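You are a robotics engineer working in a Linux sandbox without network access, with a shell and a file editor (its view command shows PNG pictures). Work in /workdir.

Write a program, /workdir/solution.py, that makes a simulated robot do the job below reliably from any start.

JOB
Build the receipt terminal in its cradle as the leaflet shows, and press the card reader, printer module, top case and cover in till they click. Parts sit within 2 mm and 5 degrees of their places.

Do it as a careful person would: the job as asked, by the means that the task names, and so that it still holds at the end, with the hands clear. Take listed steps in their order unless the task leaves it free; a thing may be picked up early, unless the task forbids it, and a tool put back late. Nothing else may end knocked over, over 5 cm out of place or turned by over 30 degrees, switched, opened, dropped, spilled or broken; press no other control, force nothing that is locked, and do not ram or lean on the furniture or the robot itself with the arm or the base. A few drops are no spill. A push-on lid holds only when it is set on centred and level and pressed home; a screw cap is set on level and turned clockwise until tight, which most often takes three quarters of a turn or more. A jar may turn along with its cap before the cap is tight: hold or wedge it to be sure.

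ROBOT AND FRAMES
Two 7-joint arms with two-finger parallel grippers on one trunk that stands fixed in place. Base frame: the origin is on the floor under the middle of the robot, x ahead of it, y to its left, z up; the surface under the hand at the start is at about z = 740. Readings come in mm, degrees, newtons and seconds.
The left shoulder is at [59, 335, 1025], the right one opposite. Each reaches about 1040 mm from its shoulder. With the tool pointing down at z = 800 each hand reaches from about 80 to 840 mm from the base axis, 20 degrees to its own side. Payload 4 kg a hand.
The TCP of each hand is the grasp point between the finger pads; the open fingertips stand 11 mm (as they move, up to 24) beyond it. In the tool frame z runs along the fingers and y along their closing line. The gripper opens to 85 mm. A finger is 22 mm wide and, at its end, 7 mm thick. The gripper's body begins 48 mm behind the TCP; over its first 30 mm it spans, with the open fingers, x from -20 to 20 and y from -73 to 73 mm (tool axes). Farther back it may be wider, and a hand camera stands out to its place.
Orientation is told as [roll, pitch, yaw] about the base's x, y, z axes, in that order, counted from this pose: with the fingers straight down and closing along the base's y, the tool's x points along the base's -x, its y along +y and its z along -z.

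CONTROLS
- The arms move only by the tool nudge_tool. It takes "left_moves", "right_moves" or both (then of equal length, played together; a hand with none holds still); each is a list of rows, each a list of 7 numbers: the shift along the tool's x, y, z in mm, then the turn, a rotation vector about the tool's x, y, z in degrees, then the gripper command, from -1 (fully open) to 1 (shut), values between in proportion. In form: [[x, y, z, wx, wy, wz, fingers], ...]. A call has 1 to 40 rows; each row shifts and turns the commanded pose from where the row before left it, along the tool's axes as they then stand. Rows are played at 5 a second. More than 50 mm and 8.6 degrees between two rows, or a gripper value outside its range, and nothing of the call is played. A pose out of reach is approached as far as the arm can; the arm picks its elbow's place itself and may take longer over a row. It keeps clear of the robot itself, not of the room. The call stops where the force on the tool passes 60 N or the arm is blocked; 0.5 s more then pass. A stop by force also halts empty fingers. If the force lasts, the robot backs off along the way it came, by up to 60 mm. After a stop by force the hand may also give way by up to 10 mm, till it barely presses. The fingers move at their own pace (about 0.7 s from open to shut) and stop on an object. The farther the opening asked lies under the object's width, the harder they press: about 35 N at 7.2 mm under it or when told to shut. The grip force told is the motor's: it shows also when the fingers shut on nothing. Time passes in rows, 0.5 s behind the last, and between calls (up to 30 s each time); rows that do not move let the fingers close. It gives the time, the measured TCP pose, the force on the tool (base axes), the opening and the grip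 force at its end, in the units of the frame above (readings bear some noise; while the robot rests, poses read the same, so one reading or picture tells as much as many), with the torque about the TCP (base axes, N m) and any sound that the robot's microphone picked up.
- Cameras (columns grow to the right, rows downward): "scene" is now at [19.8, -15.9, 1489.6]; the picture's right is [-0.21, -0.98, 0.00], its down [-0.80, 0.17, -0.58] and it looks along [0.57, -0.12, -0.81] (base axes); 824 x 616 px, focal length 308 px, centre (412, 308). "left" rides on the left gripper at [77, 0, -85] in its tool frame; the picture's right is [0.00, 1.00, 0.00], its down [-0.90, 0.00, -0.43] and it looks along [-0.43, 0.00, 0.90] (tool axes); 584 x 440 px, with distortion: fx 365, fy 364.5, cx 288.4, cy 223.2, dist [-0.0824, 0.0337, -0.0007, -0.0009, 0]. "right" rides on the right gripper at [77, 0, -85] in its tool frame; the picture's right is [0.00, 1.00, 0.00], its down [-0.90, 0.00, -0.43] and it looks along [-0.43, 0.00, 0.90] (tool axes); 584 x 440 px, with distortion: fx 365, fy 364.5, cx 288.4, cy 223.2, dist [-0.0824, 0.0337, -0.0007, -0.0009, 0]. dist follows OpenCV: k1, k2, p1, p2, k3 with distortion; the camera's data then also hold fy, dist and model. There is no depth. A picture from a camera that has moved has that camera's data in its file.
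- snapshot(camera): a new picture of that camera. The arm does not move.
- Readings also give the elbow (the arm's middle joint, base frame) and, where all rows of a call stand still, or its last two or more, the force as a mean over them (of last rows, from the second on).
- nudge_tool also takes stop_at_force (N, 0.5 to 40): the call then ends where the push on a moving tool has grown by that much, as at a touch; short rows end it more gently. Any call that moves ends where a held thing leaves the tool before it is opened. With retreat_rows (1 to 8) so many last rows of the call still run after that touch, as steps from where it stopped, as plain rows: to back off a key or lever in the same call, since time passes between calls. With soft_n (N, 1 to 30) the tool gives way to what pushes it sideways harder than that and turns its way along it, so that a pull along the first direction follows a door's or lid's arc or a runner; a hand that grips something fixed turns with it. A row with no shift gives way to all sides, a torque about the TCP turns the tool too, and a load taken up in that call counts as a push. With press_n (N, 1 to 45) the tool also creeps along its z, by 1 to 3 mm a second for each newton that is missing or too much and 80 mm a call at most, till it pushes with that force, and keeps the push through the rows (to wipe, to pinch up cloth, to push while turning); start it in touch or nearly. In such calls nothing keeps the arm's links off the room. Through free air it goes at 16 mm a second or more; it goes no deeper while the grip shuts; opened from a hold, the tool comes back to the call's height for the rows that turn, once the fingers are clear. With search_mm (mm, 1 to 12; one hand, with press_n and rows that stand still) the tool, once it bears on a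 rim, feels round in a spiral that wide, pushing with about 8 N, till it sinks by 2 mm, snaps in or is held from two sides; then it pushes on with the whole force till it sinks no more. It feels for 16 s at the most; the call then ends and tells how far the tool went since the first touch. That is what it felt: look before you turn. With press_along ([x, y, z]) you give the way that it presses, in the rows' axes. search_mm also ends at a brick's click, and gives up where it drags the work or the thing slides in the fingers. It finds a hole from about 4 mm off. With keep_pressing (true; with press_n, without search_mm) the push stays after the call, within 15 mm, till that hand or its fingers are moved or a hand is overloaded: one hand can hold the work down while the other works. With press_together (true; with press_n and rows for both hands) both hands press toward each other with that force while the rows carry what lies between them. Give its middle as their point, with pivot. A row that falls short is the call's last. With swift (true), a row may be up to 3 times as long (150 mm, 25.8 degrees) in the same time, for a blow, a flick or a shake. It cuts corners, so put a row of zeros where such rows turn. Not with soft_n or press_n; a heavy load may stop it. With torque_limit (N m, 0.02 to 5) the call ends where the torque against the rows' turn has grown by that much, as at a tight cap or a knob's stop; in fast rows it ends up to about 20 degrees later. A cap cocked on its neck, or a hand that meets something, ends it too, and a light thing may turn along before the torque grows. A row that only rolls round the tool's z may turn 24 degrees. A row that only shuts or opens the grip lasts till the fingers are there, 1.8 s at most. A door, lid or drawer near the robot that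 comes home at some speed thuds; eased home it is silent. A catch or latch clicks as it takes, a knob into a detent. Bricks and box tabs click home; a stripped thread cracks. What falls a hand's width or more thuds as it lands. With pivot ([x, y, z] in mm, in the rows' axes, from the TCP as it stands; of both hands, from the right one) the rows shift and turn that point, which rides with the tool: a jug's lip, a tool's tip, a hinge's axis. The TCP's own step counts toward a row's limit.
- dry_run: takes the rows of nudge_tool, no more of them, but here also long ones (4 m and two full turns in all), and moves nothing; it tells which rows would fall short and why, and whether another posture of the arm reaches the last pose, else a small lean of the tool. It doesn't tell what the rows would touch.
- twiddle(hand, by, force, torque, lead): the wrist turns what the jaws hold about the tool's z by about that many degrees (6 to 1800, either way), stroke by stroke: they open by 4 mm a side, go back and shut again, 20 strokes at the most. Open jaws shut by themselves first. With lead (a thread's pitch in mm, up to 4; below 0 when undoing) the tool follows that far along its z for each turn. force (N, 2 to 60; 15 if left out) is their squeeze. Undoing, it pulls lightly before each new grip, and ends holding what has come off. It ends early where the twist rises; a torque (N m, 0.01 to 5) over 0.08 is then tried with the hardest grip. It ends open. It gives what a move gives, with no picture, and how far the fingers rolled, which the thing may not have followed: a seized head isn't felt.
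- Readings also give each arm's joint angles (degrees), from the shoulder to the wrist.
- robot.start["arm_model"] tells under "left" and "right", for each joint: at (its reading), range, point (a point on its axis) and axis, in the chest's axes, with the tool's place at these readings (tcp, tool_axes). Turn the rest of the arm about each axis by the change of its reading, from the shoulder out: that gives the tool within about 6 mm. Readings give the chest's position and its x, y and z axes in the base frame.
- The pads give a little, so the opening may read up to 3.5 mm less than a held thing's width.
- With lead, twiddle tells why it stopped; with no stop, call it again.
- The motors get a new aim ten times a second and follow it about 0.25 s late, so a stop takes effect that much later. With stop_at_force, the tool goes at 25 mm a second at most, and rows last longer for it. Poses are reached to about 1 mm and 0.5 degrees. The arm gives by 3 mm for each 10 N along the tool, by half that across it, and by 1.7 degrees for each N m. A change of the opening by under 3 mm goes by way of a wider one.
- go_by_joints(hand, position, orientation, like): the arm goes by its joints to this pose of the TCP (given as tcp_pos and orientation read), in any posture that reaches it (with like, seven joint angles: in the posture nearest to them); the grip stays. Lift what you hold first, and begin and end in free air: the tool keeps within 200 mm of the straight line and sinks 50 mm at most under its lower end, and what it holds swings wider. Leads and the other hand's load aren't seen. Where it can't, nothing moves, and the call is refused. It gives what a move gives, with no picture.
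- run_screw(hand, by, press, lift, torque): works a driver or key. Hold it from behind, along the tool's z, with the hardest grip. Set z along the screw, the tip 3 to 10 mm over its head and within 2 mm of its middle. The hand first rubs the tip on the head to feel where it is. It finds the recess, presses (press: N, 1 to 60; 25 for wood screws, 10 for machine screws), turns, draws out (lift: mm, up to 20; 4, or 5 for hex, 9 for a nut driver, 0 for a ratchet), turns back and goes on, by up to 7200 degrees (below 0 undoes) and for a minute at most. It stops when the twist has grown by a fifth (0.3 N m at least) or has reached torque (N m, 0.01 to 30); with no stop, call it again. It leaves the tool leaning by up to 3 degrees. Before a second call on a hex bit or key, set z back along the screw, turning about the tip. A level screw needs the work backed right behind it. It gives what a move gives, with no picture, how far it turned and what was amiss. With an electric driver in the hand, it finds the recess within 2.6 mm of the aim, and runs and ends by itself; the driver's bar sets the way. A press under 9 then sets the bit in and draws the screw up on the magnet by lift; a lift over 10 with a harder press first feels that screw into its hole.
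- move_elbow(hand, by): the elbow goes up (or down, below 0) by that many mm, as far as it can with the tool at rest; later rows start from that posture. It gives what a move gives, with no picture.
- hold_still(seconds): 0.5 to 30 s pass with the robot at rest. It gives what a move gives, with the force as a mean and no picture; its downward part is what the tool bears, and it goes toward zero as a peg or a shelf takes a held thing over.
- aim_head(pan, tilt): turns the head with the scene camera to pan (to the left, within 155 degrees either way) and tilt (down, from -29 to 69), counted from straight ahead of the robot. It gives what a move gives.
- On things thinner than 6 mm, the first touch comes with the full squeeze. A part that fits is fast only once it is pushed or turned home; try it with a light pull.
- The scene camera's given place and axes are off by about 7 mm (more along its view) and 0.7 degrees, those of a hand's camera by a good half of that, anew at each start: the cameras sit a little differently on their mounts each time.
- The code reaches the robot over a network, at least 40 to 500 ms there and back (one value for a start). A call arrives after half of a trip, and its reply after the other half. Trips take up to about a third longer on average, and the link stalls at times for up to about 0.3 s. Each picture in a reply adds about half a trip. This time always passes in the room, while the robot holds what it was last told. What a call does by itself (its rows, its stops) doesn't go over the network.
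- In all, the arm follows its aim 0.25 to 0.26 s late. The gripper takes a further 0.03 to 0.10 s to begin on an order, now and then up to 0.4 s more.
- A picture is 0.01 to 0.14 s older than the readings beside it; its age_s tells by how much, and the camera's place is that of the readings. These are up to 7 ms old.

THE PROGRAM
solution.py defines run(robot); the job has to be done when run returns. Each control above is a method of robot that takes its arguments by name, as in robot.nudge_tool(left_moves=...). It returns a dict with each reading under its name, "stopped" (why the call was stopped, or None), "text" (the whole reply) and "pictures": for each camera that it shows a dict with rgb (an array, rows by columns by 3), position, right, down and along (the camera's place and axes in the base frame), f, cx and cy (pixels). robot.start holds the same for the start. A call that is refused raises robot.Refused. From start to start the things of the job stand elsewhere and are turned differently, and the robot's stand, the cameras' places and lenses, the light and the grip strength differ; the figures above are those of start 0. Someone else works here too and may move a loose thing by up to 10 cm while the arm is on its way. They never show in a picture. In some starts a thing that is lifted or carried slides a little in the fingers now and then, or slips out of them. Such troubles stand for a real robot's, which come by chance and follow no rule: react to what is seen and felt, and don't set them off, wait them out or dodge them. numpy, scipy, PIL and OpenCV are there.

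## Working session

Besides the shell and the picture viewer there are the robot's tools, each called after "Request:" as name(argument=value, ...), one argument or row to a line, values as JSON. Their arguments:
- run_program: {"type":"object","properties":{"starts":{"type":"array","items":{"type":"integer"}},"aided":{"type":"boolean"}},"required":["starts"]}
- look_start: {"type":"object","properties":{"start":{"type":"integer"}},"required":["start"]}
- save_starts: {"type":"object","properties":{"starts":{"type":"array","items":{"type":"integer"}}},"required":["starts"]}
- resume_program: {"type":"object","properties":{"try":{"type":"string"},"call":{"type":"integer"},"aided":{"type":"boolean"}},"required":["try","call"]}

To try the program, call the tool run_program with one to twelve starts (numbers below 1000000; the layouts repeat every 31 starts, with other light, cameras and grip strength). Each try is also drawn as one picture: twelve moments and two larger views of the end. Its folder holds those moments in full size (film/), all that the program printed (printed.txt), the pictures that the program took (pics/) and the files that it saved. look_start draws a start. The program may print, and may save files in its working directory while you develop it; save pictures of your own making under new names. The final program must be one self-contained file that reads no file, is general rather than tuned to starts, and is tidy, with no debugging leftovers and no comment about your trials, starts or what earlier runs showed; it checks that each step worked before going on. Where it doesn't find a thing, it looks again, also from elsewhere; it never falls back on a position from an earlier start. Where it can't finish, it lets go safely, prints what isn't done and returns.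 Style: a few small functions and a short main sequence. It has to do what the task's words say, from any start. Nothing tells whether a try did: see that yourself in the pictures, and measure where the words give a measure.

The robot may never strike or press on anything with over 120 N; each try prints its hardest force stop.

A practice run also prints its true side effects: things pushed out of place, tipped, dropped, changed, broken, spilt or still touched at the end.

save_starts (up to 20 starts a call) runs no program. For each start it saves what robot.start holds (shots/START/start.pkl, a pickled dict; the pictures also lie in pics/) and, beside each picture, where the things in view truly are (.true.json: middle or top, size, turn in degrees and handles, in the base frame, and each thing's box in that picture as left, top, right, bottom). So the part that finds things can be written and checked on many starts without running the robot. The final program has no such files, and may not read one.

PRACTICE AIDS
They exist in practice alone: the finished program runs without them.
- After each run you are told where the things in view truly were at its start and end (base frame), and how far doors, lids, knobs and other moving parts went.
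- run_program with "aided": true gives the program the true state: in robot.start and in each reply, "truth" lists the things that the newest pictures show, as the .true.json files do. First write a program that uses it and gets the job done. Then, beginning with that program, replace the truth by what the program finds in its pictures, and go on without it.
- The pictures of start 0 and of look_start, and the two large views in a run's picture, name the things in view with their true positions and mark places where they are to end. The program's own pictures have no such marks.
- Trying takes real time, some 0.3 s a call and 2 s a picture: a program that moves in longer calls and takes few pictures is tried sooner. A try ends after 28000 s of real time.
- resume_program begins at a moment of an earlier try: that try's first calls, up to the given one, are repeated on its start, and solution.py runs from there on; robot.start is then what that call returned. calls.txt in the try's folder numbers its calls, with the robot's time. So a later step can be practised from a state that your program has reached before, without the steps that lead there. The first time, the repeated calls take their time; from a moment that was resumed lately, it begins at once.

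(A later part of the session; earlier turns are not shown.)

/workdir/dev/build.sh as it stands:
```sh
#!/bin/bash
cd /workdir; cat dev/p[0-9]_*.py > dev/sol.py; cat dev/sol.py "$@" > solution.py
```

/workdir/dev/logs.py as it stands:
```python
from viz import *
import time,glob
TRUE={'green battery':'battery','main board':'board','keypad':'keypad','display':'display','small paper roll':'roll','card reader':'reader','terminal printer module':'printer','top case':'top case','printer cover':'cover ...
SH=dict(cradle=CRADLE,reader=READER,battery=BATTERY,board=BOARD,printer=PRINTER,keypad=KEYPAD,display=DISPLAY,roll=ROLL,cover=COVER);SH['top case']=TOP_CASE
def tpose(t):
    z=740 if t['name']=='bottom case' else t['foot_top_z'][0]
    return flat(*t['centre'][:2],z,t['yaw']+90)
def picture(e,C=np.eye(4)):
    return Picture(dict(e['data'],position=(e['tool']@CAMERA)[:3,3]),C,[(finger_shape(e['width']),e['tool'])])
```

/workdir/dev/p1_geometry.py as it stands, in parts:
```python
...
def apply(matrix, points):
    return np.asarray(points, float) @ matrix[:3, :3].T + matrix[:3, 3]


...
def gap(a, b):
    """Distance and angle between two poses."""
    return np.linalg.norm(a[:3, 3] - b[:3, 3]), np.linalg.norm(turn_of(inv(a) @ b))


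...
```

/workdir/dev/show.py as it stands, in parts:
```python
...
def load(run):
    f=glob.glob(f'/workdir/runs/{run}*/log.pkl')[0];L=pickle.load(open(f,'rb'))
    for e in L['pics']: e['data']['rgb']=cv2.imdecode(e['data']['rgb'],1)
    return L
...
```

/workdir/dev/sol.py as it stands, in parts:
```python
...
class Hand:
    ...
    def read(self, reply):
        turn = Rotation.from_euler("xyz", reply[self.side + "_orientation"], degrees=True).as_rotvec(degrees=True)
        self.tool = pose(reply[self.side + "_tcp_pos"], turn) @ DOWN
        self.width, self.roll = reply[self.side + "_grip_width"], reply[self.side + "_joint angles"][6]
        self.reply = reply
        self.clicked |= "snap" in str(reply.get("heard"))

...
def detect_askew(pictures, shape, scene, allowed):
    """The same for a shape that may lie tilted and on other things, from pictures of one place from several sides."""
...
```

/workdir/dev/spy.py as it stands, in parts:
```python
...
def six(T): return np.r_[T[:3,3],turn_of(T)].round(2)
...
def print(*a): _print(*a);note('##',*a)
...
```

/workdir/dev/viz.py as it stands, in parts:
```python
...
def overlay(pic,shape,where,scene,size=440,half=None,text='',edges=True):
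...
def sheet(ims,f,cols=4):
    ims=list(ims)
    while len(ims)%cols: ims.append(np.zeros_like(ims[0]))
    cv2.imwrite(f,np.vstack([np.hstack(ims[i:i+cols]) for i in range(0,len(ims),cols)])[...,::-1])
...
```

```bash
cd /workdir; cat dev/p5_work.py
```

```text
# ---------------------------------------------------------------- the parts

@dataclass(frozen=True)
class Grip:
    """A hold on a part: where the fingertips are, which way they close (0 along y, 90 along x), how wide it is,
    how far the hand may lean, and whether the case has room for the fingers."""
    x: float
    z: float
    direction: float
    width: float
    lean: int = 24
    fits_case: bool = True

    def tool(self, flip, lean):
        """The tool's pose in the part's axes; it leans about the closing line."""
        tips = flat(self.x, 0, self.z + 11 * abs(np.sin(np.radians(lean))), self.direction + flip)
        return tips @ pose(turn=(0, lean, 0)) @ DOWN @ flat(0, 0, -tip_reach(self.width - 1))


@dataclass(eq=False)
class Part:
    """A part of the terminal and how it goes in."""
    name: str
    shape: Shape
    seat: tuple                  # its x and z in the case
    entry: float                 # the height over the seat at which it meets its neighbours
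    grips: list
    press: tuple = None          # for a part that clicks, the x and z at which a fingertip can press it
    turns: tuple = (0,)          # the ways round that it may sit
    slant: float = 0             # how far behind the seat it has to come in
    landing: np.ndarray = field(default_factory=pose)    # where it is let go, seen from the seat
    rest: float = 0              # how high over the bench it is laid out
    where: np.ndarray = None
    seated: bool = False
    missed: list = field(default_factory=list)           # the grips that have come to nothing

    def lies_flat(self):
        return tilt_of(self.where) < 0.01 and min(abs(self.where[2, 3] - BENCH_HEIGHT - z) for z in (0, self.rest)) < 0.01


def parts_list():
    """The parts in the leaflet's order."""
    nose_up = pose((13.6, 0, 0), (0, 12, 0)) @ flat(-14, 0, 0)
    return [
        Part("card reader", READER, (-77.8, 11), 5, [Grip(0, 3.5, 90, 28, 9), Grip(0, 1, 0, 40, 21, False)],
             press=(0, 9.7), landing=nose_up),
        Part("battery", BATTERY, (-16, 11), 7, [Grip(-7, 7.5, 0, 38, 21), Grip(0, 3, 90, 68, 30, False),
                                                Grip(0, 3, 0, 38, 30, False)]),
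        Part("main board", BOARD, (-36, 30), 6, [Grip(0, -4, 0, 56), Grip(0, -0.7, 0, 56, 6)], rest=14),
        Part("printer module", PRINTER, (69.5, 11), 24, [Grip(1.5, 23, 0, 71), Grip(1.5, 15, 90, 57, 30, False),
                                                         Grip(1.5, 15, 0, 71, 30, False)], press=(-16, 31.4)),
        Part("keypad", KEYPAD, (-68, 35.5), 8, [Grip(0, 5.5, 90, 51.4, 12), Grip(0, 5, 0, 53.2, 18, False)]),
        Part("display", DISPLAY, (-3, 35.5), 8, [Grip(0, -0.7, 0, 76, 6), Grip(0, -0.7, 90, 56, 9, False)], turns=(0, 180)),
        Part("top case", TOP_CASE, (-35.5, 30), 18, [Grip(-7, 18, 0, 78, 18)],
             press=(6.5, 16.2)),
        Part("paper roll", ROLL, (78, 15), 26, [Grip(0, 20, 0, 57), Grip(0, 4, 90, 30, 30, False), Grip(0, 4, 0, 57, 30, False)],
             turns=(0, 180), landing=flat(0, 0, 7.5)),
        Part("cover", COVER, (69.5, 30), 24, [Grip(0, 26, 0, 32), Grip(0, 26, 90, 12), Grip(0, 8, 90, 71, 30, False)],
             press=(0, 35), slant=1.4)]


class Bench:
    """What is known of the things on the bench; the case lies in the cradle with a little play."""

    def __init__(self, robot):
        self.hands, self.parts = [Hand(robot, "left"), Hand(robot, "right")], parts_list()
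        self.cradle, self.case, self.fixtures = None, None, []

    def scene(self, without=None):
        things = [*TABLE, (NEST, self.cradle), (CASE, self.case), *self.fixtures]
        things += [(part.shape, part.where) for part in self.parts]
        return [(shape, where) for shape, where in things if shape is not without and where is not None]

    def seats(self, part):
        return [self.case @ flat(part.seat[0], 0, part.seat[1], turn) for turn in part.turns]

    def carry_height(self, part):
        return max(apply(where, shape.corners)[:, 2].max() for shape, where in self.scene(part.shape)) + 22

    def nearest_hand(self, point):
        return min(self.hands, key=lambda hand: np.linalg.norm(point - hand.shoulder))

    def travel(self, hand, target):
        """Take the hand across the bench, with the other one out of the way and keeping off the leaflet."""
        self.hands[hand is self.hands[0]].park()
        limit = 700 if self.cradle is None else self.cradle[0, 3] + 130
        hand.move(*(flat(limit - tool[0, 3], 0, 0) @ tool for tool in (hand.aim, target)
                    if tool[0, 3] > limit and gap(hand.aim, target)[1] > 20), target)

    def views(self, hand, point, rolls, distance=220):
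        """Pictures of the point from the sides that these angles of the last joint give, as far as there is room."""
        pictures, hand.opening = [], 85
        for roll in rolls:
            tool = hand.viewpoint(point, distance, roll)
            if clearance(tool, 85, [(LEAFLET, self.cradle)]) > 15:
                self.travel(hand, tool)
                pictures.append(hand.look())
        return pictures


# ---------------------------------------------------------------- surveying

def survey(bench):
    """Pictures of the whole bench from both hands."""
    pictures = []
    for hand in bench.hands:
        hand.opening = 85
        for x, y in ((420, 340), (650, 330), (650, 110), (420, 110)):
            bench.travel(hand, tool_pose((x, y * hand.sign, 1005), 15 * hand.sign * (y > 200)))
            pictures.append((hand, hand.look()))
    return pictures


def calibrate_hand(bench, hand):
    """Look at the cradle from all round, to learn where it is and how the camera sits on the hand."""
    views = ((150, 260, -60), (100, 190, 60), (40, 260, 60), (-20, 190, -60), (-80, 260, -60), (-140, 190, 60))
    for _ in range(3):
        pictures = [picture for roll, distance, x in views
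                    for picture in bench.views(hand, apply(bench.cradle, (x, 0, 20)), [roll], distance)]
        hand.correction, bench.cradle, miss = calibrate(pictures, bench.cradle)
        note("calibrated", hand.side, six(hand.correction), six(bench.cradle), round(miss, 2))
        if miss < 0.5:
            return
    raise Stuck(f"the {hand.side} camera's pictures of the cradle do not agree")


def open_ground(bench, part, ruled_out=()):
    """A test for the places where the part could be: round the cradle, off the leaflets, and not in another thing."""
    others = [other.where for other in bench.parts if other is not part and other.where is not None and not other.seated]

    def allowed(where):
        x, y, z = apply(inv(bench.cradle), where[:3, 3])
        in_cradle, in_leaflet = abs(x) < 125 and abs(y) < 63 and z < 5, x > 195 and not 205 < abs(y + 0.0) < (500 if y > 0 else 370)
        return (abs(y) < 500 and not in_cradle and not in_leaflet
                and all(gap(where, other)[0] > 25 for other in (*others, *ruled_out)))

    return allowed


def spot_part(bench, part, pictures, ruled_out=()):
    """Pick the part out in pictures of the whole bench; a faint likeness counts only where it is known to be missing."""
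    heights = {BENCH_HEIGHT, BENCH_HEIGHT + part.rest}
    where, merit = detect(pictures, part.shape, heights, bench.scene(part.shape), open_ground(bench, part, ruled_out))
    note("spotted", part.name, where is not None and six(where), round(merit, 2))
    if merit > (0.2 if ruled_out else 0.5):
        part.where = where


def get_bearings(bench):
    """Find the cradle, calibrate both cameras on it and find the parts."""
    for _ in range(2):
        views = survey(bench)
        where, merit = detect([picture for _, picture in views], CRADLE, [BENCH_HEIGHT], TABLE)
        if merit > 0.5:
            break
    else:
        raise Stuck("the cradle is not to be seen")
    bench.cradle = where
    for hand in bench.hands[::-1]:
        calibrate_hand(bench, hand)
    bench.case = bench.cradle
    for hand, picture in views:
        picture.pose = picture.reported @ hand.correction
    for part in sorted(bench.parts, key=lambda part: part.shape is PRINTER):
        spot_part(bench, part, [picture for _, picture in views])
    bench.fixtures = [(BOARD_REST, part.where) for part in bench.parts if part.rest and part.where is not None]


def level_pose(part, where):
    """The nearest pose in which the part lies flat on the bench or on its rest."""
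    x, y, z = apply(where, part.shape.middle) - part.shape.middle * (0, 0, 1)
    level = flat(x, y, min((BENCH_HEIGHT, BENCH_HEIGHT + part.rest), key=lambda height: abs(height - z)), yaw_of(where))
    return level @ flat(*-part.shape.middle[:2], 0)


def examine(bench, part):
    """Look for the part from close by, round where it is thought to be; tells whether it is there."""
    shape, scene = part.shape, bench.scene(part.shape)
    point = apply(level_pose(part, part.where), shape.middle)
    hand = bench.nearest_hand(point)
    pictures = bench.views(hand, point, (20, 140)) or bench.views(hand, point, (175,), 300)
    where, merit = measure(pictures, shape, both_ways(level_pose(part, part.where)), scene, (4, 4, 0, 0, 0, 4))
    note("close", part.name, six(where), round(merit, 2))
    if merit < 0.62 or not part.lies_flat():
        pictures += bench.views(hand, point, (80, -100), 290)
        where, merit = detect_askew(pictures, shape, scene, open_ground(bench, part))
        note("askew", part.name, where is not None and six(where), round(merit, 2))
        if where is not None:
            level, level_merit = measure(pictures, shape, both_ways(level_pose(part, where)), scene, 2 * ON_PLANE)
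            note("level", six(level), round(level_merit, 2))
            where, merit = best_of([(where, merit), (level, level_merit + 0.04)])
    if merit > 0.5:
        part.where = where
    return merit > 0.5


def locate(bench, part):
    """Measure where the part lies; if it is not where it was, look for it all over the bench and in the case."""
    ruled_out = []
    for attempt in range(5):
        if part.where is not None:
            if examine(bench, part):
                return
            ruled_out.append(part.where)
        if attempt in (1, 3):
            part.where = bench.cradle @ flat(55 * (attempt - 2), 0, 30)
        else:
            spot_part(bench, part, [picture for _, picture in survey(bench)], ruled_out)
    raise Stuck(f"the {part.name} is not to be seen")


# ---------------------------------------------------------------- planning

HAND_BODY = Shape(box((-20, 20), (-73, 73), (-78, -48), BLACK), box((-40, 100), (-40, 40), (-200, -70), BLACK))


@dataclass
class Plan:
    """One hand takes a part with this grip (tool is its pose in the part's axes) and brings it to the goal."""
    cost: float
    hand: Hand
    grip: Grip
    tool: np.ndarray
    goal: np.ndarray
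    seats: bool


def clearance(tool, opening, things):
    """How far the hand stays from these things."""
    fingers = finger_shape(opening)
    points = apply(tool, np.vstack([fingers.corners, fingers.points[::3], HAND_BODY.points[::4]]))
    return min((shape.clearance(apply(inv(where), points)) for shape, where in things
                if np.linalg.norm(apply(where, shape.middle) - tool[:3, 3]) < 110 + np.linalg.norm(shape.high - shape.middle)),
               default=np.inf)


def awkwardness(hand, grip, tool, lift, things):
    """The cost of holding a part with the tool at this pose, among these things; inf where the hand cannot."""
    above = raised(tool, lift)
    if not (hand.reaches(tool) and hand.reaches(above)):
        return np.inf
    if apply(tool, finger_shape(grip.width).corners)[:, 2].min() < BENCH_HEIGHT - 3:
        return np.inf
    room = clearance(tool, min(grip.width + 10, 85), things)
    stretch, roll = np.linalg.norm(hand.stretch(above)), abs(hand.spin_of(tool)[1])
    across = -hand.sign * tool[1, 3]
    return 4 * max(4 - room, 0) ** 2 + max(stretch - 690, 0) / 3 + max(roll - 155, 0) / 2 + max(across - 120, 0) / 4


def best_plan(bench, part, start, goals, seats):
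    """The best way to take the part in one grip from start to one of the goals, given as (pose, cost)."""
    best, height = Plan(np.inf, None, None, None, None, seats), bench.carry_height(part)
    leaflet = [(LEAFLET, bench.cradle)]
    things = leaflet + bench.scene(part.shape)[1:]
    for hand, (rank, grip), flip in itertools.product(bench.hands, enumerate(part.grips), (0, 180)):
        for lean in sorted(range(-grip.lean, grip.lean + 1, 3), key=abs) if grip.fits_case or not seats else ():
            tool, cost = grip.tool(flip, lean), 5 * rank + 20 * abs(lean) / grip.lean + 10 * part.missed.count(grip) ** 2
            if cost < best.cost:
                cost += awkwardness(hand, grip, start @ tool, height - start[2, 3], things)
            for goal, extra in goals:
                if cost + extra < best.cost:
                    end = goal @ part.landing if seats else goal
                    total = cost + extra + awkwardness(hand, grip, end @ tool, height - end[2, 3], leaflet if seats else things)
                    best = min(best, Plan(total, hand, grip, tool, goal, seats), key=lambda plan: plan.cost)
    return best


def free_places(bench, part):
    """The part at every heading on the roomiest spot in front of the cradle."""
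    things = bench.scene(part.shape)[1:]

    def merit(point):
        room = min(np.linalg.norm(apply(where, shape.points)[:, :2] - point[:2], axis=1).min() for shape, where in things)
        return min(room - np.linalg.norm(part.shape.high[:2]), 45) - abs(point[1]) / 10 + point[0] / 50

    spots = [apply(bench.cradle, (x, y, 0)) for x in range(-250, -160, 20) for y in range(-300, 301, 20)]
    spot = max(spots, key=merit)
    return [flat(*spot, yaw) for yaw in range(0, 360, 30)]


def choose_plan(bench, part):
    """Straight into the case if that goes well; else first to a spot from which it does."""
    seats = [(seat, 0) for seat in bench.seats(part)]
    plan = best_plan(bench, part, part.where, seats if part.lies_flat() else [], True)
    if plan.cost > 25:
        places = [(place, 10 + best_plan(bench, part, place, seats, True).cost) for place in free_places(bench, part)]
        plan = min(plan, best_plan(bench, part, part.where, places, False), key=lambda plan: plan.cost)
    if plan.cost == np.inf:
        raise Stuck(f"the {part.name} is out of reach")
    return plan
```

```bash
cd /workdir; cat dev/p6_handle.py; cat dev/spy.py dev/drop.py; cat dev/sum.sh
```

```text
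# ---------------------------------------------------------------- handling

class Load:
    """A part in a hand; held is its pose in the tool's axes."""

    def __init__(self, bench, part, plan):
        self.bench, self.part, self.hand, self.grip = bench, part, plan.hand, plan.grip
        pictures, scene = [self.hand.look()], bench.scene(part.shape)
        self.check_width()
        where, support = fit(pictures, part.shape, part.where, scene, 1.5 * ON_PLANE)
        if support < 0.38 or gap(where, part.where)[0] > 4:
            raise Trouble(f"the {part.name} does not lie in the fingers as it should")
        self.held = inv(self.hand.tool) @ where
        self.bias = inv(fit(pictures, part.shape, where, scene, FREE)[0]) @ where

    def check_width(self):
        if not self.hand.holds_something() or abs(self.hand.width - self.grip.width) > 4:
            raise Trouble(f"the {self.part.name} is not in the fingers")

    def where(self):
        return self.hand.tool @ self.held

    def tool_for(self, where):
        return where @ inv(self.held)

    def recheck(self):
        """Look whether the part has slid in the fingers; tells whether it can be made out."""
        pictures, shape, scene = [self.hand.look()], self.part.shape, self.bench.scene(self.part.shape)
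        where = self.where()
        fits = (fit(pictures, shape, where, scene, spread) for spread in (FREE, (4, 4, 4, 6, 6, 2)))
        seen, support = max(fits, key=lambda result: result[1] - 0.01 * gap(result[0], where)[0])
        seen = seen @ self.bias
        note("in hand", six(inv(where) @ seen), round(support, 2))
        if support < 0.35:
            return False
        shift, turn = gap(seen, where)
        if where[2, 3] - seen[2, 3] > 1.2 or shift > 2.6 or turn > 3.2:
            where = seen
        self.held = inv(self.hand.tool) @ fit(pictures, shape, where, scene, 0.7 * ON_PLANE)[0]
        return True

    def carry(self, goal, stop, spare=0):
        """Lift the part over the other things and bring it down to this height over the goal."""
        height = self.bench.carry_height(self.part) + spare
        lowest = apply(self.where(), self.part.shape.corners)[:, 2].min()
        self.hand.move(raised(self.hand.aim, max(height - lowest, 0)), step=15)
        self.bench.travel(self.hand, self.tool_for(raised(goal, max(height - goal[2, 3], stop))))
        if not self.hand.holds_something():
            raise Trouble(f"the {self.part.name} has slipped out")
        self.hand.creep(self.tool_for(raised(goal, stop)), force=4, step=4)

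    def release(self):
        self.part.where, self.hand.load = self.where(), None
        self.hand.grip(self.hand.width + 6)
        self.hand.move(raised(self.hand.aim, 45), step=8)


def pick(bench, part, plan):
    hand, clear = plan.hand, flat(0, 0, part.shape.high[2] - plan.grip.z + 6)
    hand.opening = min(plan.grip.width + 24, 85)
    bench.travel(hand, raised(part.where @ plan.tool, bench.carry_height(part) - part.where[2, 3] + tilt_of(part.where)))
    where, support = fit([hand.look()], part.shape, part.where, bench.scene(part.shape), 3 * ON_PLANE)
    if support < 0.4:
        raise Trouble(f"the {part.name} is not where it was")
    part.where, grasp = where, where @ plan.tool
    hand.opening = min(plan.grip.width + 10, 85)
    hand.move(where @ clear @ plan.tool, step=20)
    part.missed.append(plan.grip)
    hand.creep(grasp, 6)
    if hand.tool[2, 3] > grasp[2, 3] + 2.5:
        raise Trouble(f"the fingers met something at the {part.name}")
    hand.trim(grasp, 0.9)
    hand.grip(plan.grip.width - 7.5)
    hand.load = Load(bench, part, plan)
    part.missed.pop()
    return hand.load


def put_down(load, place, spare=0):
    load.carry(place, 14 + spare, spare)
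    if load.recheck():
        load.hand.creep(load.tool_for(raised(place, 10)), force=3, step=3)
    load.hand.creep(load.tool_for(raised(place, -5)), force=2, step=1.5)
    load.release()
    load.part.where = level_pose(load.part, load.part.where)


def lower_in(load, seat):
    """Lower the part to its landing; where it catches, line it up anew, and then try a little to each side."""
    hand, part, height = load.hand, load.part, load.part.entry + 2
    snaps = part.press and part.shape is not READER
    load.carry(seat @ part.landing, height + 3)
    rings = [(r * np.cos(a), r * np.sin(a)) for r in (1, 2) for a in np.radians((180, 0, 90, 270)) + np.pi / 4 * (r - 1)]
    for x, y in [(0, 0), (0, 0), *rings]:
        load.check_width()
        if not load.recheck():
            raise Trouble(f"the {part.name} cannot be made out in the fingers")
        landing = flat(x, y, 0) @ seat @ part.landing
        hand.trim(load.tool_for(flat(part.slant * min(height / 16, 1), 0, height) @ landing), 0.45)
        hand.creep(load.tool_for(raised(landing, 1 if snaps else -2.5)), force=4, step=1)
        short = load.where()[2, 3] - landing[2, 3]
        note("lowered", part.name, np.round((x, y), 1), six(inv(seat @ part.landing) @ load.where()), hand.clicked)
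        if hand.clicked or hand.holds_something() and short < (2.5 if snaps else 1.8):
            return
        height = short + 2.5
        hand.move(raised(hand.tool, 3), step=5)
    raise Trouble(f"the {part.name} catches on its way in")


def push_till_click(hand):
    for depth in (6, 14):
        if not hand.clicked:
            hand.push(depth)
            note("pushed", six(hand.tool), hand.clicked)


def seat_part(load, seat):
    load.hand.clicked = False
    lower_in(load, seat)
    if load.part.press and load.part.shape is not READER:
        push_till_click(load.hand)
    load.release()


def press_home(bench, part, plan):
    """Press on the part with the shut fingertips until it clicks."""
    hand = plan.hand
    touch = plan.goal @ flat(part.press[0], 0, part.press[1]) @ pose(turn=turn_of(plan.tool)) @ flat(0, 0, -tip_reach(0))
    hand.opening = 0
    bench.travel(hand, raised(touch, 45))
    hand.move(raised(touch, 18), step=10)
    hand.creep(raised(touch, -3), force=3, step=1.5)
    note("fingertips", six(inv(touch) @ hand.tool), hand.clicked)
    push_till_click(hand)
    hand.move(raised(hand.aim, 45), step=10)


def nearest_seat(bench, part):
    return min(bench.seats(part), key=lambda seat: gap(seat, part.where)[1])


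def inspect(bench, hand, part):
    """Measure the case anew, and tell whether the part sits in its place."""
    part.where = nearest_seat(bench, part)
    pictures = bench.views(hand, apply(part.where, (0, 0, part.shape.top)), (20, 140), 230)
    case, support = fit(pictures, CASE, bench.case, bench.scene(CASE), 0.6 * ON_PLANE)
    if support > 0.4 and gap(case, bench.cradle)[0] < 2.5:
        bench.case = case
    seat = nearest_seat(bench, part)
    part.where, support = fit(pictures, part.shape, seat, bench.scene(part.shape), 1.5 * FREE)
    shift, turn = gap(part.where, seat)
    note("inspect", part.name, six(inv(seat) @ part.where), round(support, 2), "case", six(inv(bench.cradle) @ bench.case))
    return support > 0.4 and shift < 2.5 and turn < 4


def free_hands(bench):
    """Leave both hands empty and above the things; what one still carries is set down on a free spot."""
    for hand in bench.hands:
        hand.settle()
        load, hand.aim = hand.load, hand.tool
        if load and hand.holds_something():
            spare = 0 if abs(hand.width - load.grip.width) < 2 and load.recheck() else 50
            place = min(free_places(bench, load.part), key=lambda place: gap(place, load.where())[1] / 20
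                        + awkwardness(hand, load.grip, load.tool_for(place), 60, []))
            put_down(load, place, spare)
        elif load:
            load.part.where, hand.load = load.where(), None
        if hand.holds_something():
            hand.grip(hand.width + 10)
        if hand.aim[2, 3] < 840:
            hand.move(raised(hand.aim, 850 - hand.aim[2, 3]), step=10)


def attempt(bench, part):
    """One try at getting the part from where it is to its place, or to a spot from which that will go."""
    locate(bench, part)
    seat = nearest_seat(bench, part)
    shift, turn = gap(seat, part.where)
    if shift < 2.5 and turn < 4 and not part.press:
        return inspect(bench, bench.nearest_hand(seat[:3, 3]), part)
    plan = choose_plan(bench, part)
    note("## plan", part.name, plan.hand.side, round(plan.cost), plan.grip, lean_of(plan.tool).round(), "seat" if plan.seats else six(plan.goal))
    load = pick(bench, part, plan)
    if not plan.seats:
        put_down(load, plan.goal)
        return False
    seat_part(load, plan.goal)
    if part.press and not plan.hand.clicked:
        press_home(bench, part, plan)
    in_place = inspect(bench, plan.hand, part)
    if not (plan.hand.clicked if part.press else in_place):
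        raise Trouble(f"the {part.name} does not sit in its place")
    return True


def install(bench, part):
    """Get the part into its place, starting afresh after each thing that goes wrong."""
    for count in range(10):
        try:
            if count:
                free_hands(bench)
            part.seated = attempt(bench, part)
        except Trouble as trouble:
            print(f"Starting again: {trouble}.")
        if part.seated:
            return
    raise Stuck(f"the {part.name} did not go in")


def run(robot):
    bench = Bench(robot)
    try:
        get_bearings(bench)
        for part in bench.parts:
            install(bench, part)
        print("The terminal is built.")
    except (Stuck, Trouble, robot.Refused) as trouble:
        print(f"Stopped: {trouble}. Not done: {', '.join(part.name for part in bench.parts if not part.seated)}.")
    try:
        free_hands(bench)
        for hand in bench.hands:
            hand.park()
    except (Trouble, robot.Refused) as trouble:
        print(f"The hands are not parked: {trouble}.")


# ======== development harness
import pickle, time, traceback
np.set_printoptions(suppress=True, linewidth=220)
TRUE={'green battery':'battery','main board':'board','keypad':'keypad','display':'display','small paper roll':'roll','card reader':'reader','terminal printer module':'printer','top case':'top case','printer cover':'cover','bottom case':'cradle'}
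NAMES={id(v):k for k,v in list(globals().items()) if isinstance(v,Shape)}
LOG=dict(calls=[],pics=[],fits=[],truth={},first={});TR=[]
def six(T): return np.r_[T[:3,3],turn_of(T)].round(2)
def tpose(t): return flat(*t['centre'][:2],740 if t['name']=='bottom case' else t['foot_top_z'][0],t.get('yaw',0)+90)
def note(*a): TR.append(' '.join(str(x) for x in a))
_print=print
def print(*a): _print(*a);note('##',*a)
class Spy:
    def __init__(s,r): s.r=r;s.start=r.start;s.Refused=r.Refused;s.n=0;s.side='left';s.see(r.start)
    def see(s,r):
        for t in r.get('truth') or []:
            if t['name'] in TRUE: LOG['truth'][TRUE[t['name']]]=t;LOG['first'].setdefault(TRUE[t['name']],t)
    def __getattr__(s,name):
        def call(**k):
            r=getattr(s.r,name)(**k);s.n+=1;s.see(r)
            s.side='left' if 'left_moves' in k else 'right' if 'right_moves' in k else k.get('hand',s.side)
            d=s.side;o={a:b for a,b in k.items() if not a.endswith('_moves')}
            if name=='snapshot': s.truth=r.get('truth')
            elif name!='hold_still' or k['seconds']!=0.5:
                st=r.get('stopped') or ''
                note(s.n,d[0],len(k.get(d+'_moves',[])) or name,*[f'{a[:6]}={b}' for a,b in o.items()],*r.get(d+'_tcp_pos',[]),'|',*r.get(d+'_orientation',[]),'F',*r.get(d+'_force',[]),'w',r.get(d+'_grip_width'),'FORCE' if 'as was asked' in st else st,r.get('heard',''))
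                if 'press_n' in k or name=='dry_run': note('   ',[l for l in r['text'].split('\n') if not l.startswith(('left','right','chest','head','t:'))])
            s.last=r;LOG['calls'].append((name,k,{a:b for a,b in r.items() if a not in('pictures','text','truth')}))
            return r
        return call
_look=Hand.look
def look(h):
    p=_look(h);p.no=len(LOG['pics']);d=h.robot.last['pictures'][h.side]
    LOG['pics'].append(dict(side=h.side,data=dict(d,rgb=cv2.imencode('.png',d['rgb'])[1]),tool=h.tool,width=h.width,C=h.correction,call=h.robot.n,truth=h.robot.truth,force=h.reply.get(h.side+'_mean force')))
    note(h.robot.n,'pic',p.no,h.side,h.tool[:3,3].round(1),'F',h.reply.get(h.side+'_mean force'));return p
Hand.look=look
_fit=fit
def fit(pictures,shape,where,scene,spread,*a,**k):
    W,s=_fit(pictures,shape,where,scene,spread,*a,**k);picture=pictures[0]
    if not QUIET:
        LOG['fits'].append(dict(pic=picture.no,shape=NAMES[id(shape)],start=where,where=W,support=s,spread=spread,scene=[(NAMES[id(a)],b) for a,b in scene]))
        note('   fit',len(LOG['fits'])-1,'pic',picture.no,NAMES[id(shape)],six(inv(where)@W),'s',round(s,2))
    return W,s
QUIET=[]
def quiet(name):
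    f=globals().get(name)
    def g(*a,**k):
        QUIET.append(1)
        try: return f(*a,**k)
        finally: QUIET.pop()
    if f: globals()[name]=g
quiet('calibrate');quiet('detect');quiet('detect_askew')
_askew=detect_askew
def detect_askew(pictures,shape,scene,allowed):
    t=time.time();W,m=_askew(pictures,shape,scene,allowed)
    LOG.setdefault('askew',[]).append(dict(pics=[p.no for p in pictures],shape=NAMES[id(shape)],scene=[(NAMES[id(a)],b) for a,b in scene],where=W,merit=m,time=time.time()-t))
    return W,m
main=run
def run(robot):
    try: main(Spy(robot))
    except Exception: print(traceback.format_exc()[-900:])
    pickle.dump(LOG,open('log.pkl','wb'));open('trace.txt','w').write('\n'.join(TR)+'\n')


# ======== development: let each part fall once, near its seat
_carry=Load.carry;DROPPED=set();RNG=None
def carry(load,goal,stop,spare=0):
    global RNG
    part,hand=load.part,load.hand
    RNG=RNG or np.random.default_rng(int(abs(hand.tool[0,3])*1000)%9973)
    if part.name not in DROPPED and goal[2,3]>745:
        DROPPED.add(part.name);h=load.bench.carry_height(part)
        hand.move(raised(hand.aim,max(h-load.where()[2,3],0)),step=15)
        a=RNG.uniform(0,2*np.pi);u=np.array([np.cos(a)*.5,np.sin(a),0]);r=RNG.uniform(0,45)
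        at=pose(u*r)@raised(goal,h-goal[2,3])@pose(turn=(RNG.normal(0,3),RNG.normal(0,3),RNG.normal(0,r/2)))
        if not hand.reaches(load.tool_for(at)): at=pose(u*r*.3)@raised(goal,h-goal[2,3])
        load.bench.travel(hand,load.tool_for(at))
        hand.grip(hand.width+7);hand.opening=hand.width
        note('## DROP',part.name,round(r));raise Trouble('dropped on purpose')
    return _carry(load,goal,stop,spare)
Load.carry=carry
#!/bin/bash
# compact per-part summary of a run
for d in /workdir/runs/$1*; do echo "== $(basename $d)"; python - $d <<'P'
import sys,re
out=''
for l in open(sys.argv[1]+'/trace.txt'):
    l=re.sub(r'\[ +','[',re.sub(r' +',' ',l.strip()));n=[float(x) for m in re.findall(r'\[([^\]]*)\]',l) for x in m.split()] if not l[:1].isdigit() and not l.startswith('##') else []
    f=lambda *k:','.join(f'{n[i]:.1f}' for i in k)
    if l.startswith('## plan'): w=l.split(' Grip')[0].split();out+=f"\n{w[2][:5]} {w[-2][0]}{w[-1]} {'' if l.endswith('seat') else 'STAGE'}"
    elif l.startswith('##'): out+='\n  '+l
    elif l.startswith('in hand') and (max(map(abs,n[:3]))>.7 or max(map(abs,n[3:]))>1.2 or float(l.split()[-1])<.5): out+=f' SLID({f(0,1,2,3,4,5)} s{l.split()[-1]})'
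    elif l.startswith('askew'): out+=f" ASKEW({f(0,1,2,3,4,5) if n else ''} m{l.split()[-1]})"
    elif l.startswith('level'): out+=f' lv{l.split()[-1]}'
    elif l.startswith('lowered'): out+=f' L({f(2,3,4)})'+'!'*l.endswith('True')
    elif l.startswith(('pushed','fingertips')): out+=(f' F({f(2)})' if l[0]=='f' else ' P')+'!'*l.endswith('True')
    elif l.startswith('inspect'): out+=f" I({f(0,1,2)} t{max(map(abs,n[3:6])):.1f} s{l.split('] ')[1].split()[0]} c{f(6,7)})"
    elif l.startswith(('close','spotted')) and float(l.split()[-1])<.65: out+='\n  '+l
print(out)
P
done
```

```bash
cd /workdir; python - <<'P'
import re
s=open('dev/p5_work.py').read()
old=s[s.index('def open_ground'):s.index('def spot_part')]
print(old)
P
ls runs | tail -20; cat /tmp/t.py; cat dev/show.py; cat /tmp/lay.py | head -30; ls shots | head -40
```

```text
def open_ground(bench, part, ruled_out=()):
    """A test for the places where the part could be: round the cradle, off the leaflets, and not in another thing."""
    others = [other.where for other in bench.parts if other is not part and other.where is not None and not other.seated]

    def allowed(where):
        x, y, z = apply(inv(bench.cradle), where[:3, 3])
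        in_cradle, in_leaflet = abs(x) < 125 and abs(y) < 63 and z < 5, x > 195 and not 205 < abs(y + 0.0) < (500 if y > 0 else 370)
        return (abs(y) < 500 and not in_cradle and not in_leaflet
                and all(gap(where, other)[0] > 25 for other in (*others, *ruled_out)))

    return allowed



007_start6
008_start11
009_start11
010_start11
010_start18
010_start9
011_start36
011_start42
011_start59
012_start36
012_start37
012_start42
013_start31
013_start32
013_start33
013_start35
013_start41
013_start44
013_start51
013_start55
import sys; sys.path.insert(0,'/workdir/dev')
from show import *
for r,n,pics in (('013_start31','printer',(41,45,47)),('013_start51','display',(63,66,67,78))):
    L=load(r);f=[f for f in L['fits'] if f['shape']==n.upper()][-1];scene=[(getattr(sol,a),b) for a,b in f['scene']]
    P=[picture(L['pics'][k],L['pics'][k]['C']) for k in pics[::-1]];t=time.time()
    W,m=detect_askew(P,SH[n],scene,lambda w:True);print(n,six(W),apply(W,SH[n].middle).round(1),round(m,2),round(time.time()-t))
import sys; sys.path.insert(0,'/workdir/dev')
from logs import *
import sol
def load(run):
    f=glob.glob(f'/workdir/runs/{run}*/log.pkl')[0];L=pickle.load(open(f,'rb'))
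    for e in L['pics']: e['data']['rgb']=cv2.imdecode(e['data']['rgb'],1)
    return L
def fitview(L,k,size=500,edges=True,half=None):
    f=L['fits'][k];e=L['pics'][f['pic']];p=picture(e,e['C'])
    return overlay(p,getattr(sol,f['shape']),f['where'],[(getattr(sol,a),b) for a,b in f['scene']],size,half,f"fit{k} pic{f['pic']} s{f['support']:.2f}",edges)
def picview(L,k,size=500,crop=440):
    im=L['pics'][k]['data']['rgb'][220-crop//2:220+crop//2,292-crop//2:292+crop//2][::-1,::-1]
    im=cv2.resize(im,(size,size),interpolation=cv2.INTER_CUBIC);cv2.putText(im,f'pic{k}',(4,16),0,.5,(255,255,0),1);return im
if __name__=='__main__':
    L=load(sys.argv[1]);ims=[]
    for a in sys.argv[2:]:
        ims.append(fitview(L,int(a[1:])) if a[0]=='f' else fitview(L,int(a[1:]),edges=False) if a[0]=='g' else picview(L,int(a[1:]),crop=440 if a[0]=='p' else 300))
    sheet(ims,'/workdir/v/a.png',min(4,len(ims)) if len(ims)!=6 else 3)
import sys; sys.path.insert(0,'dev')
from logs import *
import json
ims=[]
for s in map(int,sys.argv[1:]):
    T={};O={}
    for c in ['scene','left','right']:
        for t in json.load(open(f'shots/{s}/pics/000_{c}.true.json'))['things']:
            if t['name'] in TRUE: T[TRUE[t['name']]]=t
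            else: O[t['name']]=t
    sc=[(BENCH,flat(0,0,740))]+[(SH[n],tpose(t)) for n,t in T.items()]+[(LEAFLET,tpose(T['cradle']))]
    x=np.arange(1000,280,-2.2);y=np.arange(520,-560,-2.2)
    o=np.stack(np.meshgrid(x,y,1200,indexing='ij'),-1).reshape(-1,3)
    im=render(sc,o,np.tile((0,0,-1.),(len(o),1)))[0].reshape(len(x),len(y),3).astype(np.uint8).copy()
    for n,t in O.items():
        c=t.get('centre') or t.get('top');cv2.circle(im,(int((520-c[1])/2.2),int((1000-c[0])/2.2)),5,(255,0,255),1)
    for sg in (1,-1): cv2.circle(im,(int((520-335*sg)/2.2),int((1000-59)/2.2)),int(712/2.2),(255,255,0),1)
    cv2.putText(im,str(s),(4,20),0,.7,(255,255,0),2);ims.append(im)
sheet(ims,'v/a.png',4)
0
1
10
11
12
13
14
15
16
17
18
19
2
20
21
22
23
24
25
26
27
28
29
3
30
31
32
4
5
6
7
8
9
```

View /workdir/start0/pics/000_scene.png

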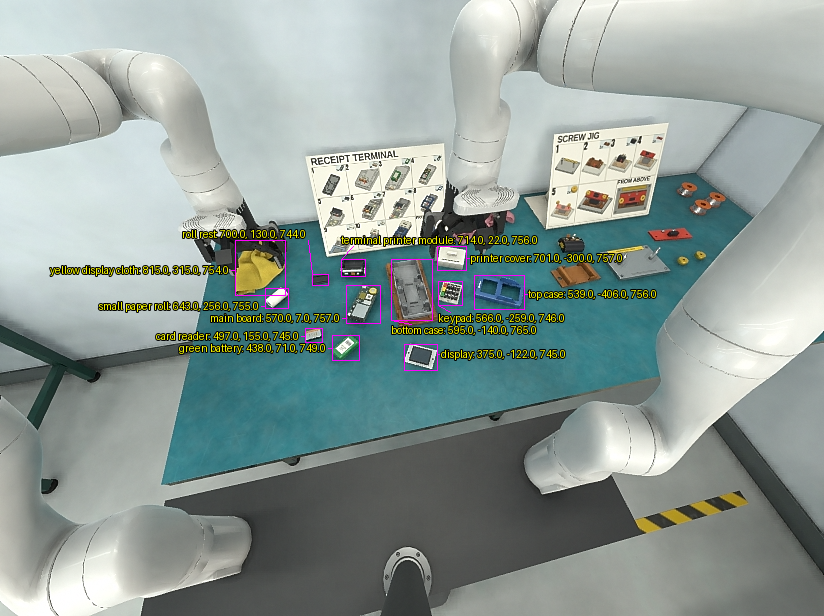

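```bash
cd /workdir; python - <<'P'
s=open('dev/p5_work.py').read()
s=s.replace("""        in_cradle, in_leaflet = abs(x) < 125 and abs(y) < 63 and z < 5, x > 195 and not 205 < abs(y + 0.0) < (500 if y > 0 else 370)
        return (abs(y) < 500 and not in_cradle and not in_leaflet
                and all(gap(where, other)[0] > 25 for other in (*others, *ruled_out)))
""","""        in_cradle = abs(x) < 125 and abs(y) < 63 and z < 5
        in_leaflet = x > 195 and (abs(y) < 205 or y < -370)
        return (abs(y) < 500 and not in_cradle and not in_leaflet
                and all(gap(where, other)[0] > 25 for other in (*others, *ruled_out)))
""")
open('dev/p5_work.py','w').write(s)
P
bash dev/build.sh dev/spy.py dev/drop.py; python dev/show.py 013_start51 p63 p66 p67 p78; grep -n "pic 6[0-9]\|pic 7[0-9]" runs/013_start51/trace.txt | cut -c1-150 | head -40
```

```text
345:292 pic 60 right [ 624.6 -109.4  840.6] F [-0.08, 0.19, -0.16]
346:   fit 65 pic 60 DISPLAY [ 0.52 -2.42  0.    0.    0.   -0.72] s 0.0
347:   fit 66 pic 60 DISPLAY [-0.35  2.4   0.    0.    0.   -0.57] s 0.0
351:296 pic 61 left [ 421.5  338.3 1005.5] F [-0.11, 0.09, -0.1]
353:299 pic 62 left [ 648.5  331.2 1003.3] F [-0.15, 0.04, 0.14]
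355:302 pic 63 left [ 649.5  111.3 1006.4] F [0.07, 0.08, 0.05]
357:305 pic 64 left [ 420.3  109.  1006. ] F [0.01, -0.22, 0.34]
361:310 pic 65 right [ 421.2 -341.1 1004.2] F [0.21, 0.2, -0.14]
363:313 pic 66 right [ 650.  -332.7 1004.9] F [0.18, -0.26, 0.16]
365:316 pic 67 right [ 648.7 -108.3 1004.1] F [0.04, 0.3, 0.13]
367:319 pic 68 right [ 421.6 -112.1 1004.7] F [0.08, 0.15, -0.13]
373:322 pic 69 right [605.4 -18.1 840.8] F [-0.02, -0.11, -0.09]
374:   fit 67 pic 69 DISPLAY [ 0.  0.  0.  0.  0. -0.] s 0.0
375:   fit 68 pic 69 DISPLAY [ 0.  0.  0.  0.  0. -0.] s 0.0
380:327 pic 70 left [ 420.1  340.3 1003. ] F [0.01, -0.04, 0.32]
382:330 pic 71 left [ 649.   331.9 1004.3] F [0.06, -0.01, -0.29]
384:333 pic 72 left [ 648.9  109.  1005.6] F [-0.29, -0.06, 0.36]
386:336 pic 73 left [ 421.8  108.9 1005.8] F [-0.18, -0.1, 0.03]
390:341 pic 74 right [ 420.3 -339.5 1005.1] F [-0.19, -0.2, 0.1]
392:344 pic 75 right [ 648.8 -329.  1003.6] F [0.2, -0.01, -0.02]
395:348 pic 76 right [ 650.1 -110.8 1005.3] F [0.09, 0.06, -0.21]
398:352 pic 77 right [ 420.4 -110.6 1004.6] F [0.06, -0.08, 0.06]
404:355 pic 78 right [581.3 -11.3 840.4] F [-0.03, -0.09, -0.03]
405:   fit 69 pic 78 DISPLAY [-0.94  1.04  0.    0.    0.   -1.03] s 0.33
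406:   fit 70 pic 78 DISPLAY [ 0.94 -0.93  0.    0.    0.   -1.05] s 0.34
```

View /workdir/v/a.png

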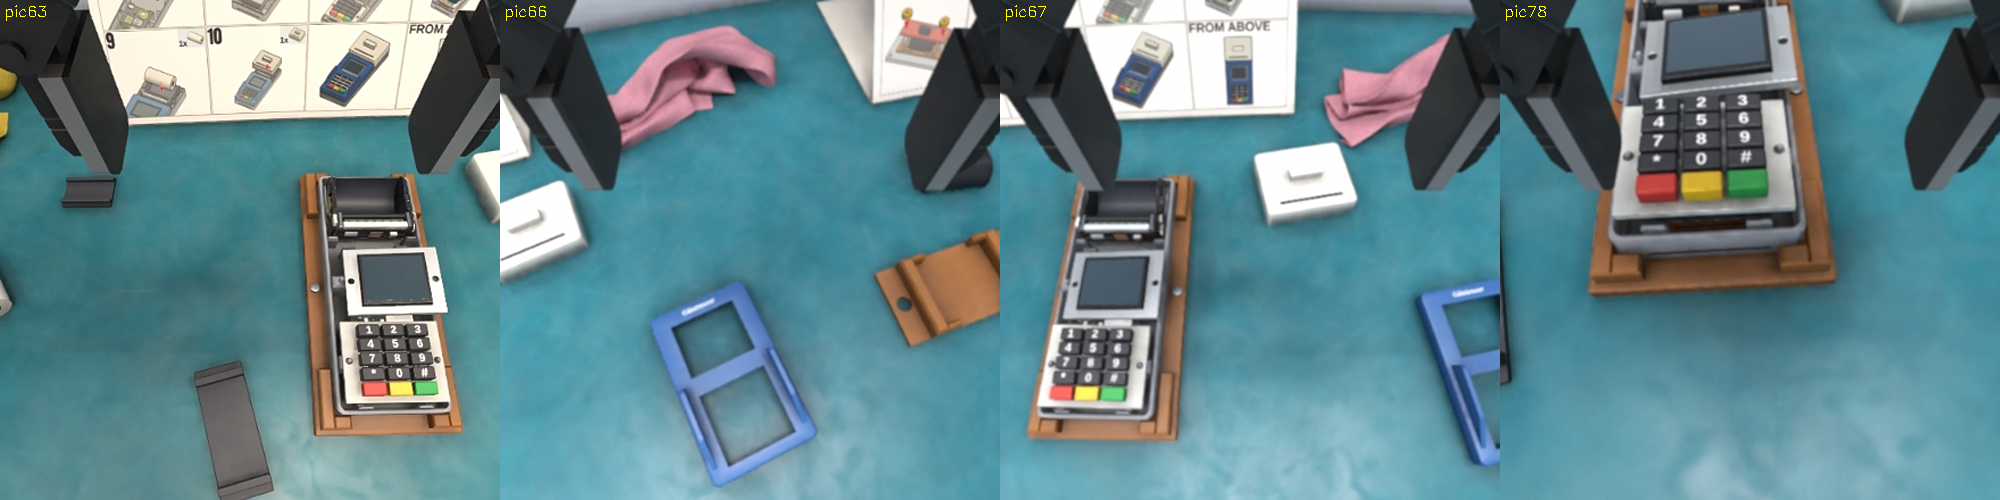

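```bash
cd /workdir; cat dev/logs.py; cat > /tmp/t.py <<'P'
import sys; sys.path.insert(0,'/workdir/dev')
from show import *
for r,n,pics in (('013_start51','display',(78,67,63)),):
    L=load(r);f=[f for f in L['fits'] if f['shape']==n.upper()][-1];scene=[(getattr(sol,a),b) for a,b in f['scene']]
    print([(a,b[:3,3].round()) for a,b in f['scene']])
    P=[picture(L['pics'][k],L['pics'][k]['C']) for k in pics[::-1]];t=time.time()
    W,m=detect_askew(P,SH[n],scene,lambda w:True);print(n,six(W),apply(W,SH[n].middle).round(1),round(m,2),round(time.time()-t))
    sheet([overlay(p,SH[n],W,scene,500,None,'',True) for p in P],'/workdir/v/a.png',3)
P
python /tmp/t.py
```

```text
from viz import *
import time,glob
TRUE={'green battery':'battery','main board':'board','keypad':'keypad','display':'display','small paper roll':'roll','card reader':'reader','terminal printer module':'printer','top case':'top case','printer cover':'cover','bottom case':'cradle'}
SH=dict(cradle=CRADLE,reader=READER,battery=BATTERY,board=BOARD,printer=PRINTER,keypad=KEYPAD,display=DISPLAY,roll=ROLL,cover=COVER);SH['top case']=TOP_CASE
def tpose(t):
    z=740 if t['name']=='bottom case' else t['foot_top_z'][0]
    return flat(*t['centre'][:2],z,t['yaw']+90)
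def picture(e,C=np.eye(4)):
    return Picture(dict(e['data'],position=(e['tool']@CAMERA)[:3,3]),C,[(finger_shape(e['width']),e['tool'])])
[('BENCH', array([  0.,   0., 740.])), ('NEST', array([695.,  10., 740.])), ('CASE', array([694.,  11., 740.])), ('BOARD_REST', array([581., 133., 754.])), ('READER', array([617.,  10., 751.])), ('BATTERY', array([678.,  10., 751.])), ('BOARD', array([659.,  10., 770.])), ('PRINTER', array([765.,  11., 751.])), ('KEYPAD', array([627.,  11., 776.])), ('TOP_CASE', array([ 632., -305.,  740.])), ('ROLL', array([697., 356., 740.])), ('COVER', array([ 807., -156.,  740.]))]
display [688.36   3.17 780.25  -1.07   8.8  179.28] [688.3   3.7 785.2] 0.84 35
```

View /workdir/v/a.png

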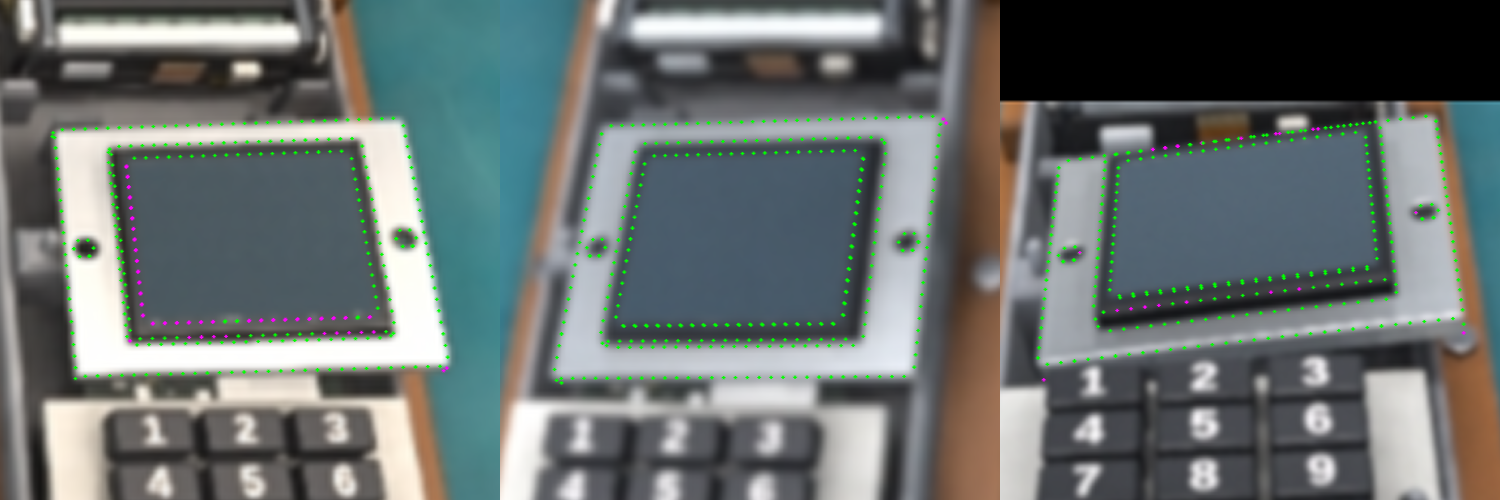

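Request:
run_program(
  starts=[6,11],
  aided=true,
)

```text
start 6: the program ran to its end; ended at 757 s after 268 calls; force stops 0; side effects: none; picture: runs/014_start6/film.png
truly, at the start (base frame, mm): green battery middle [599.0, 402.0, 749.0], turned -158.0 degrees; main board middle [559.0, 290.0, 757.0], turned -77.0 degrees; keypad middle [518.0, -166.0, 746.0], turned 133.0 degrees; display middle [683.0, -70.0, 745.0], turned -123.0 degrees; small paper roll middle [522.0, 128.0, 755.0], turned -168.0 degrees; card reader middle [495.0, 29.0, 745.0], turned -5.0 degrees; terminal printer module middle [714.0, 321.0, 756.0], turned 1.0 degrees; top case middle [791.0, -284.0, 756.0], turned 132.0 degrees; printer cover middle [797.0, -73.0, 757.0], turned 72.0 degrees; bottom case middle [695.0, 60.0, 765.0], turned -90.0 degrees; roll rest middle [800.0, 330.0, 744.0], turned 0.0 degrees; module nest middle [655.0, -475.0, 750.0], turned -86.0 degrees
truly, at the end (base frame, mm): green battery middle [599.0, 402.0, 749.0], turned -158.0 degrees; main board middle [559.0, 290.0, 757.0], turned -77.0 degrees; keypad middle [518.0, -166.0, 746.0], turned 133.0 degrees; display middle [683.0, -70.0, 745.0], turned -123.0 degrees; small paper roll middle [522.0, 128.0, 755.0], turned -168.0 degrees; card reader middle [612.0, 42.0, 768.0], turned -74.0 degrees; terminal printer module middle [714.0, 321.0, 756.0], turned 1.0 degrees; top case middle [791.0, -284.0, 756.0], turned 132.0 degrees; printer cover middle [797.0, -73.0, 757.0], turned 72.0 degrees; module nest middle [655.0, -475.0, 750.0], turned -86.0 degrees; bare printer module middle [778.0, -520.0, 756.0], turned 82.0 degrees
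Starting again: dropped on purpose.
Starting again: the fingers met something at the card reader.
Starting again: the fingers met something at the card reader.
Starting again: the fingers met something at the card reader.
Starting again: the fingers met something at the card reader.
Starting again: the fingers met something at the card reader.
Starting again: the fingers met something at the card reader.
Starting again: the fingers met something at the card reader.
Starting again: the fingers met something at the card reader.
Starting again: the fingers met something at the card reader.
Stopped: the card reader did not go in. Not done: card reader, battery, main board, printer module, keypad, display, top case, paper roll, cover.

start 11: the program ran to its end; ended at 794 s after 324 calls; force stops 0; side effects: none; picture: runs/014_start11/film.png
truly, at the start (base frame, mm): green battery middle [727.0, 174.0, 749.0], turned -84.0 degrees; main board middle [468.0, 279.0, 757.0], turned -74.0 degrees; keypad middle [463.0, -78.0, 746.0], turned -15.0 degrees; display middle [399.0, 144.0, 745.0], turned -149.0 degrees; small paper roll middle [611.0, 358.0, 755.0], turned 171.0 degrees; card reader middle [597.0, -59.0, 745.0], turned 81.0 degrees; terminal printer module middle [635.0, 239.0, 756.0], turned -97.0 degrees; top case middle [387.0, -223.0, 756.0], turned 137.0 degrees; printer cover middle [701.0, -182.0, 757.0], turned 172.0 degrees; bottom case middle [595.0, 60.0, 765.0], turned -90.0 degrees; roll rest middle [700.0, 330.0, 744.0], turned 0.0 degrees; terminal leaflet middle [889.0, 60.0, 873.0], turned -90.0 degrees; pink display cloth middle [844.0, -262.0, 760.0]
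truly, at the end (base frame, mm): green battery middle [578.0, 62.0, 773.0], turned -116.0 degrees; main board middle [468.0, 279.0, 757.0], turned -74.0 degrees; keypad middle [463.0, -78.0, 746.0], turned -15.0 degrees; display middle [399.0, 144.0, 745.0], turned -149.0 degrees; small paper roll middle [611.0, 358.0, 755.0], turned 171.0 degrees; card reader middle [517.0, 61.0, 756.0], turned -90.0 degrees; terminal printer module middle [635.0, 239.0, 756.0], turned -97.0 degrees; top case middle [387.0, -223.0, 756.0], turned 137.0 degrees; printer cover middle [701.0, -182.0, 757.0], turned 172.0 degrees; module nest middle [555.0, -475.0, 750.0], turned -86.0 degrees; bare printer module middle [678.0, -520.0, 756.0], turned 82.0 degrees; roll rest middle [700.0, 330.0, 744.0], turned 0.0 degrees
Starting again: dropped on purpose.
Starting again: dropped on purpose.
Stopped: the battery is not to be seen. Not done: battery, main board, printer module, keypad, display, top case, paper roll, cover.
```

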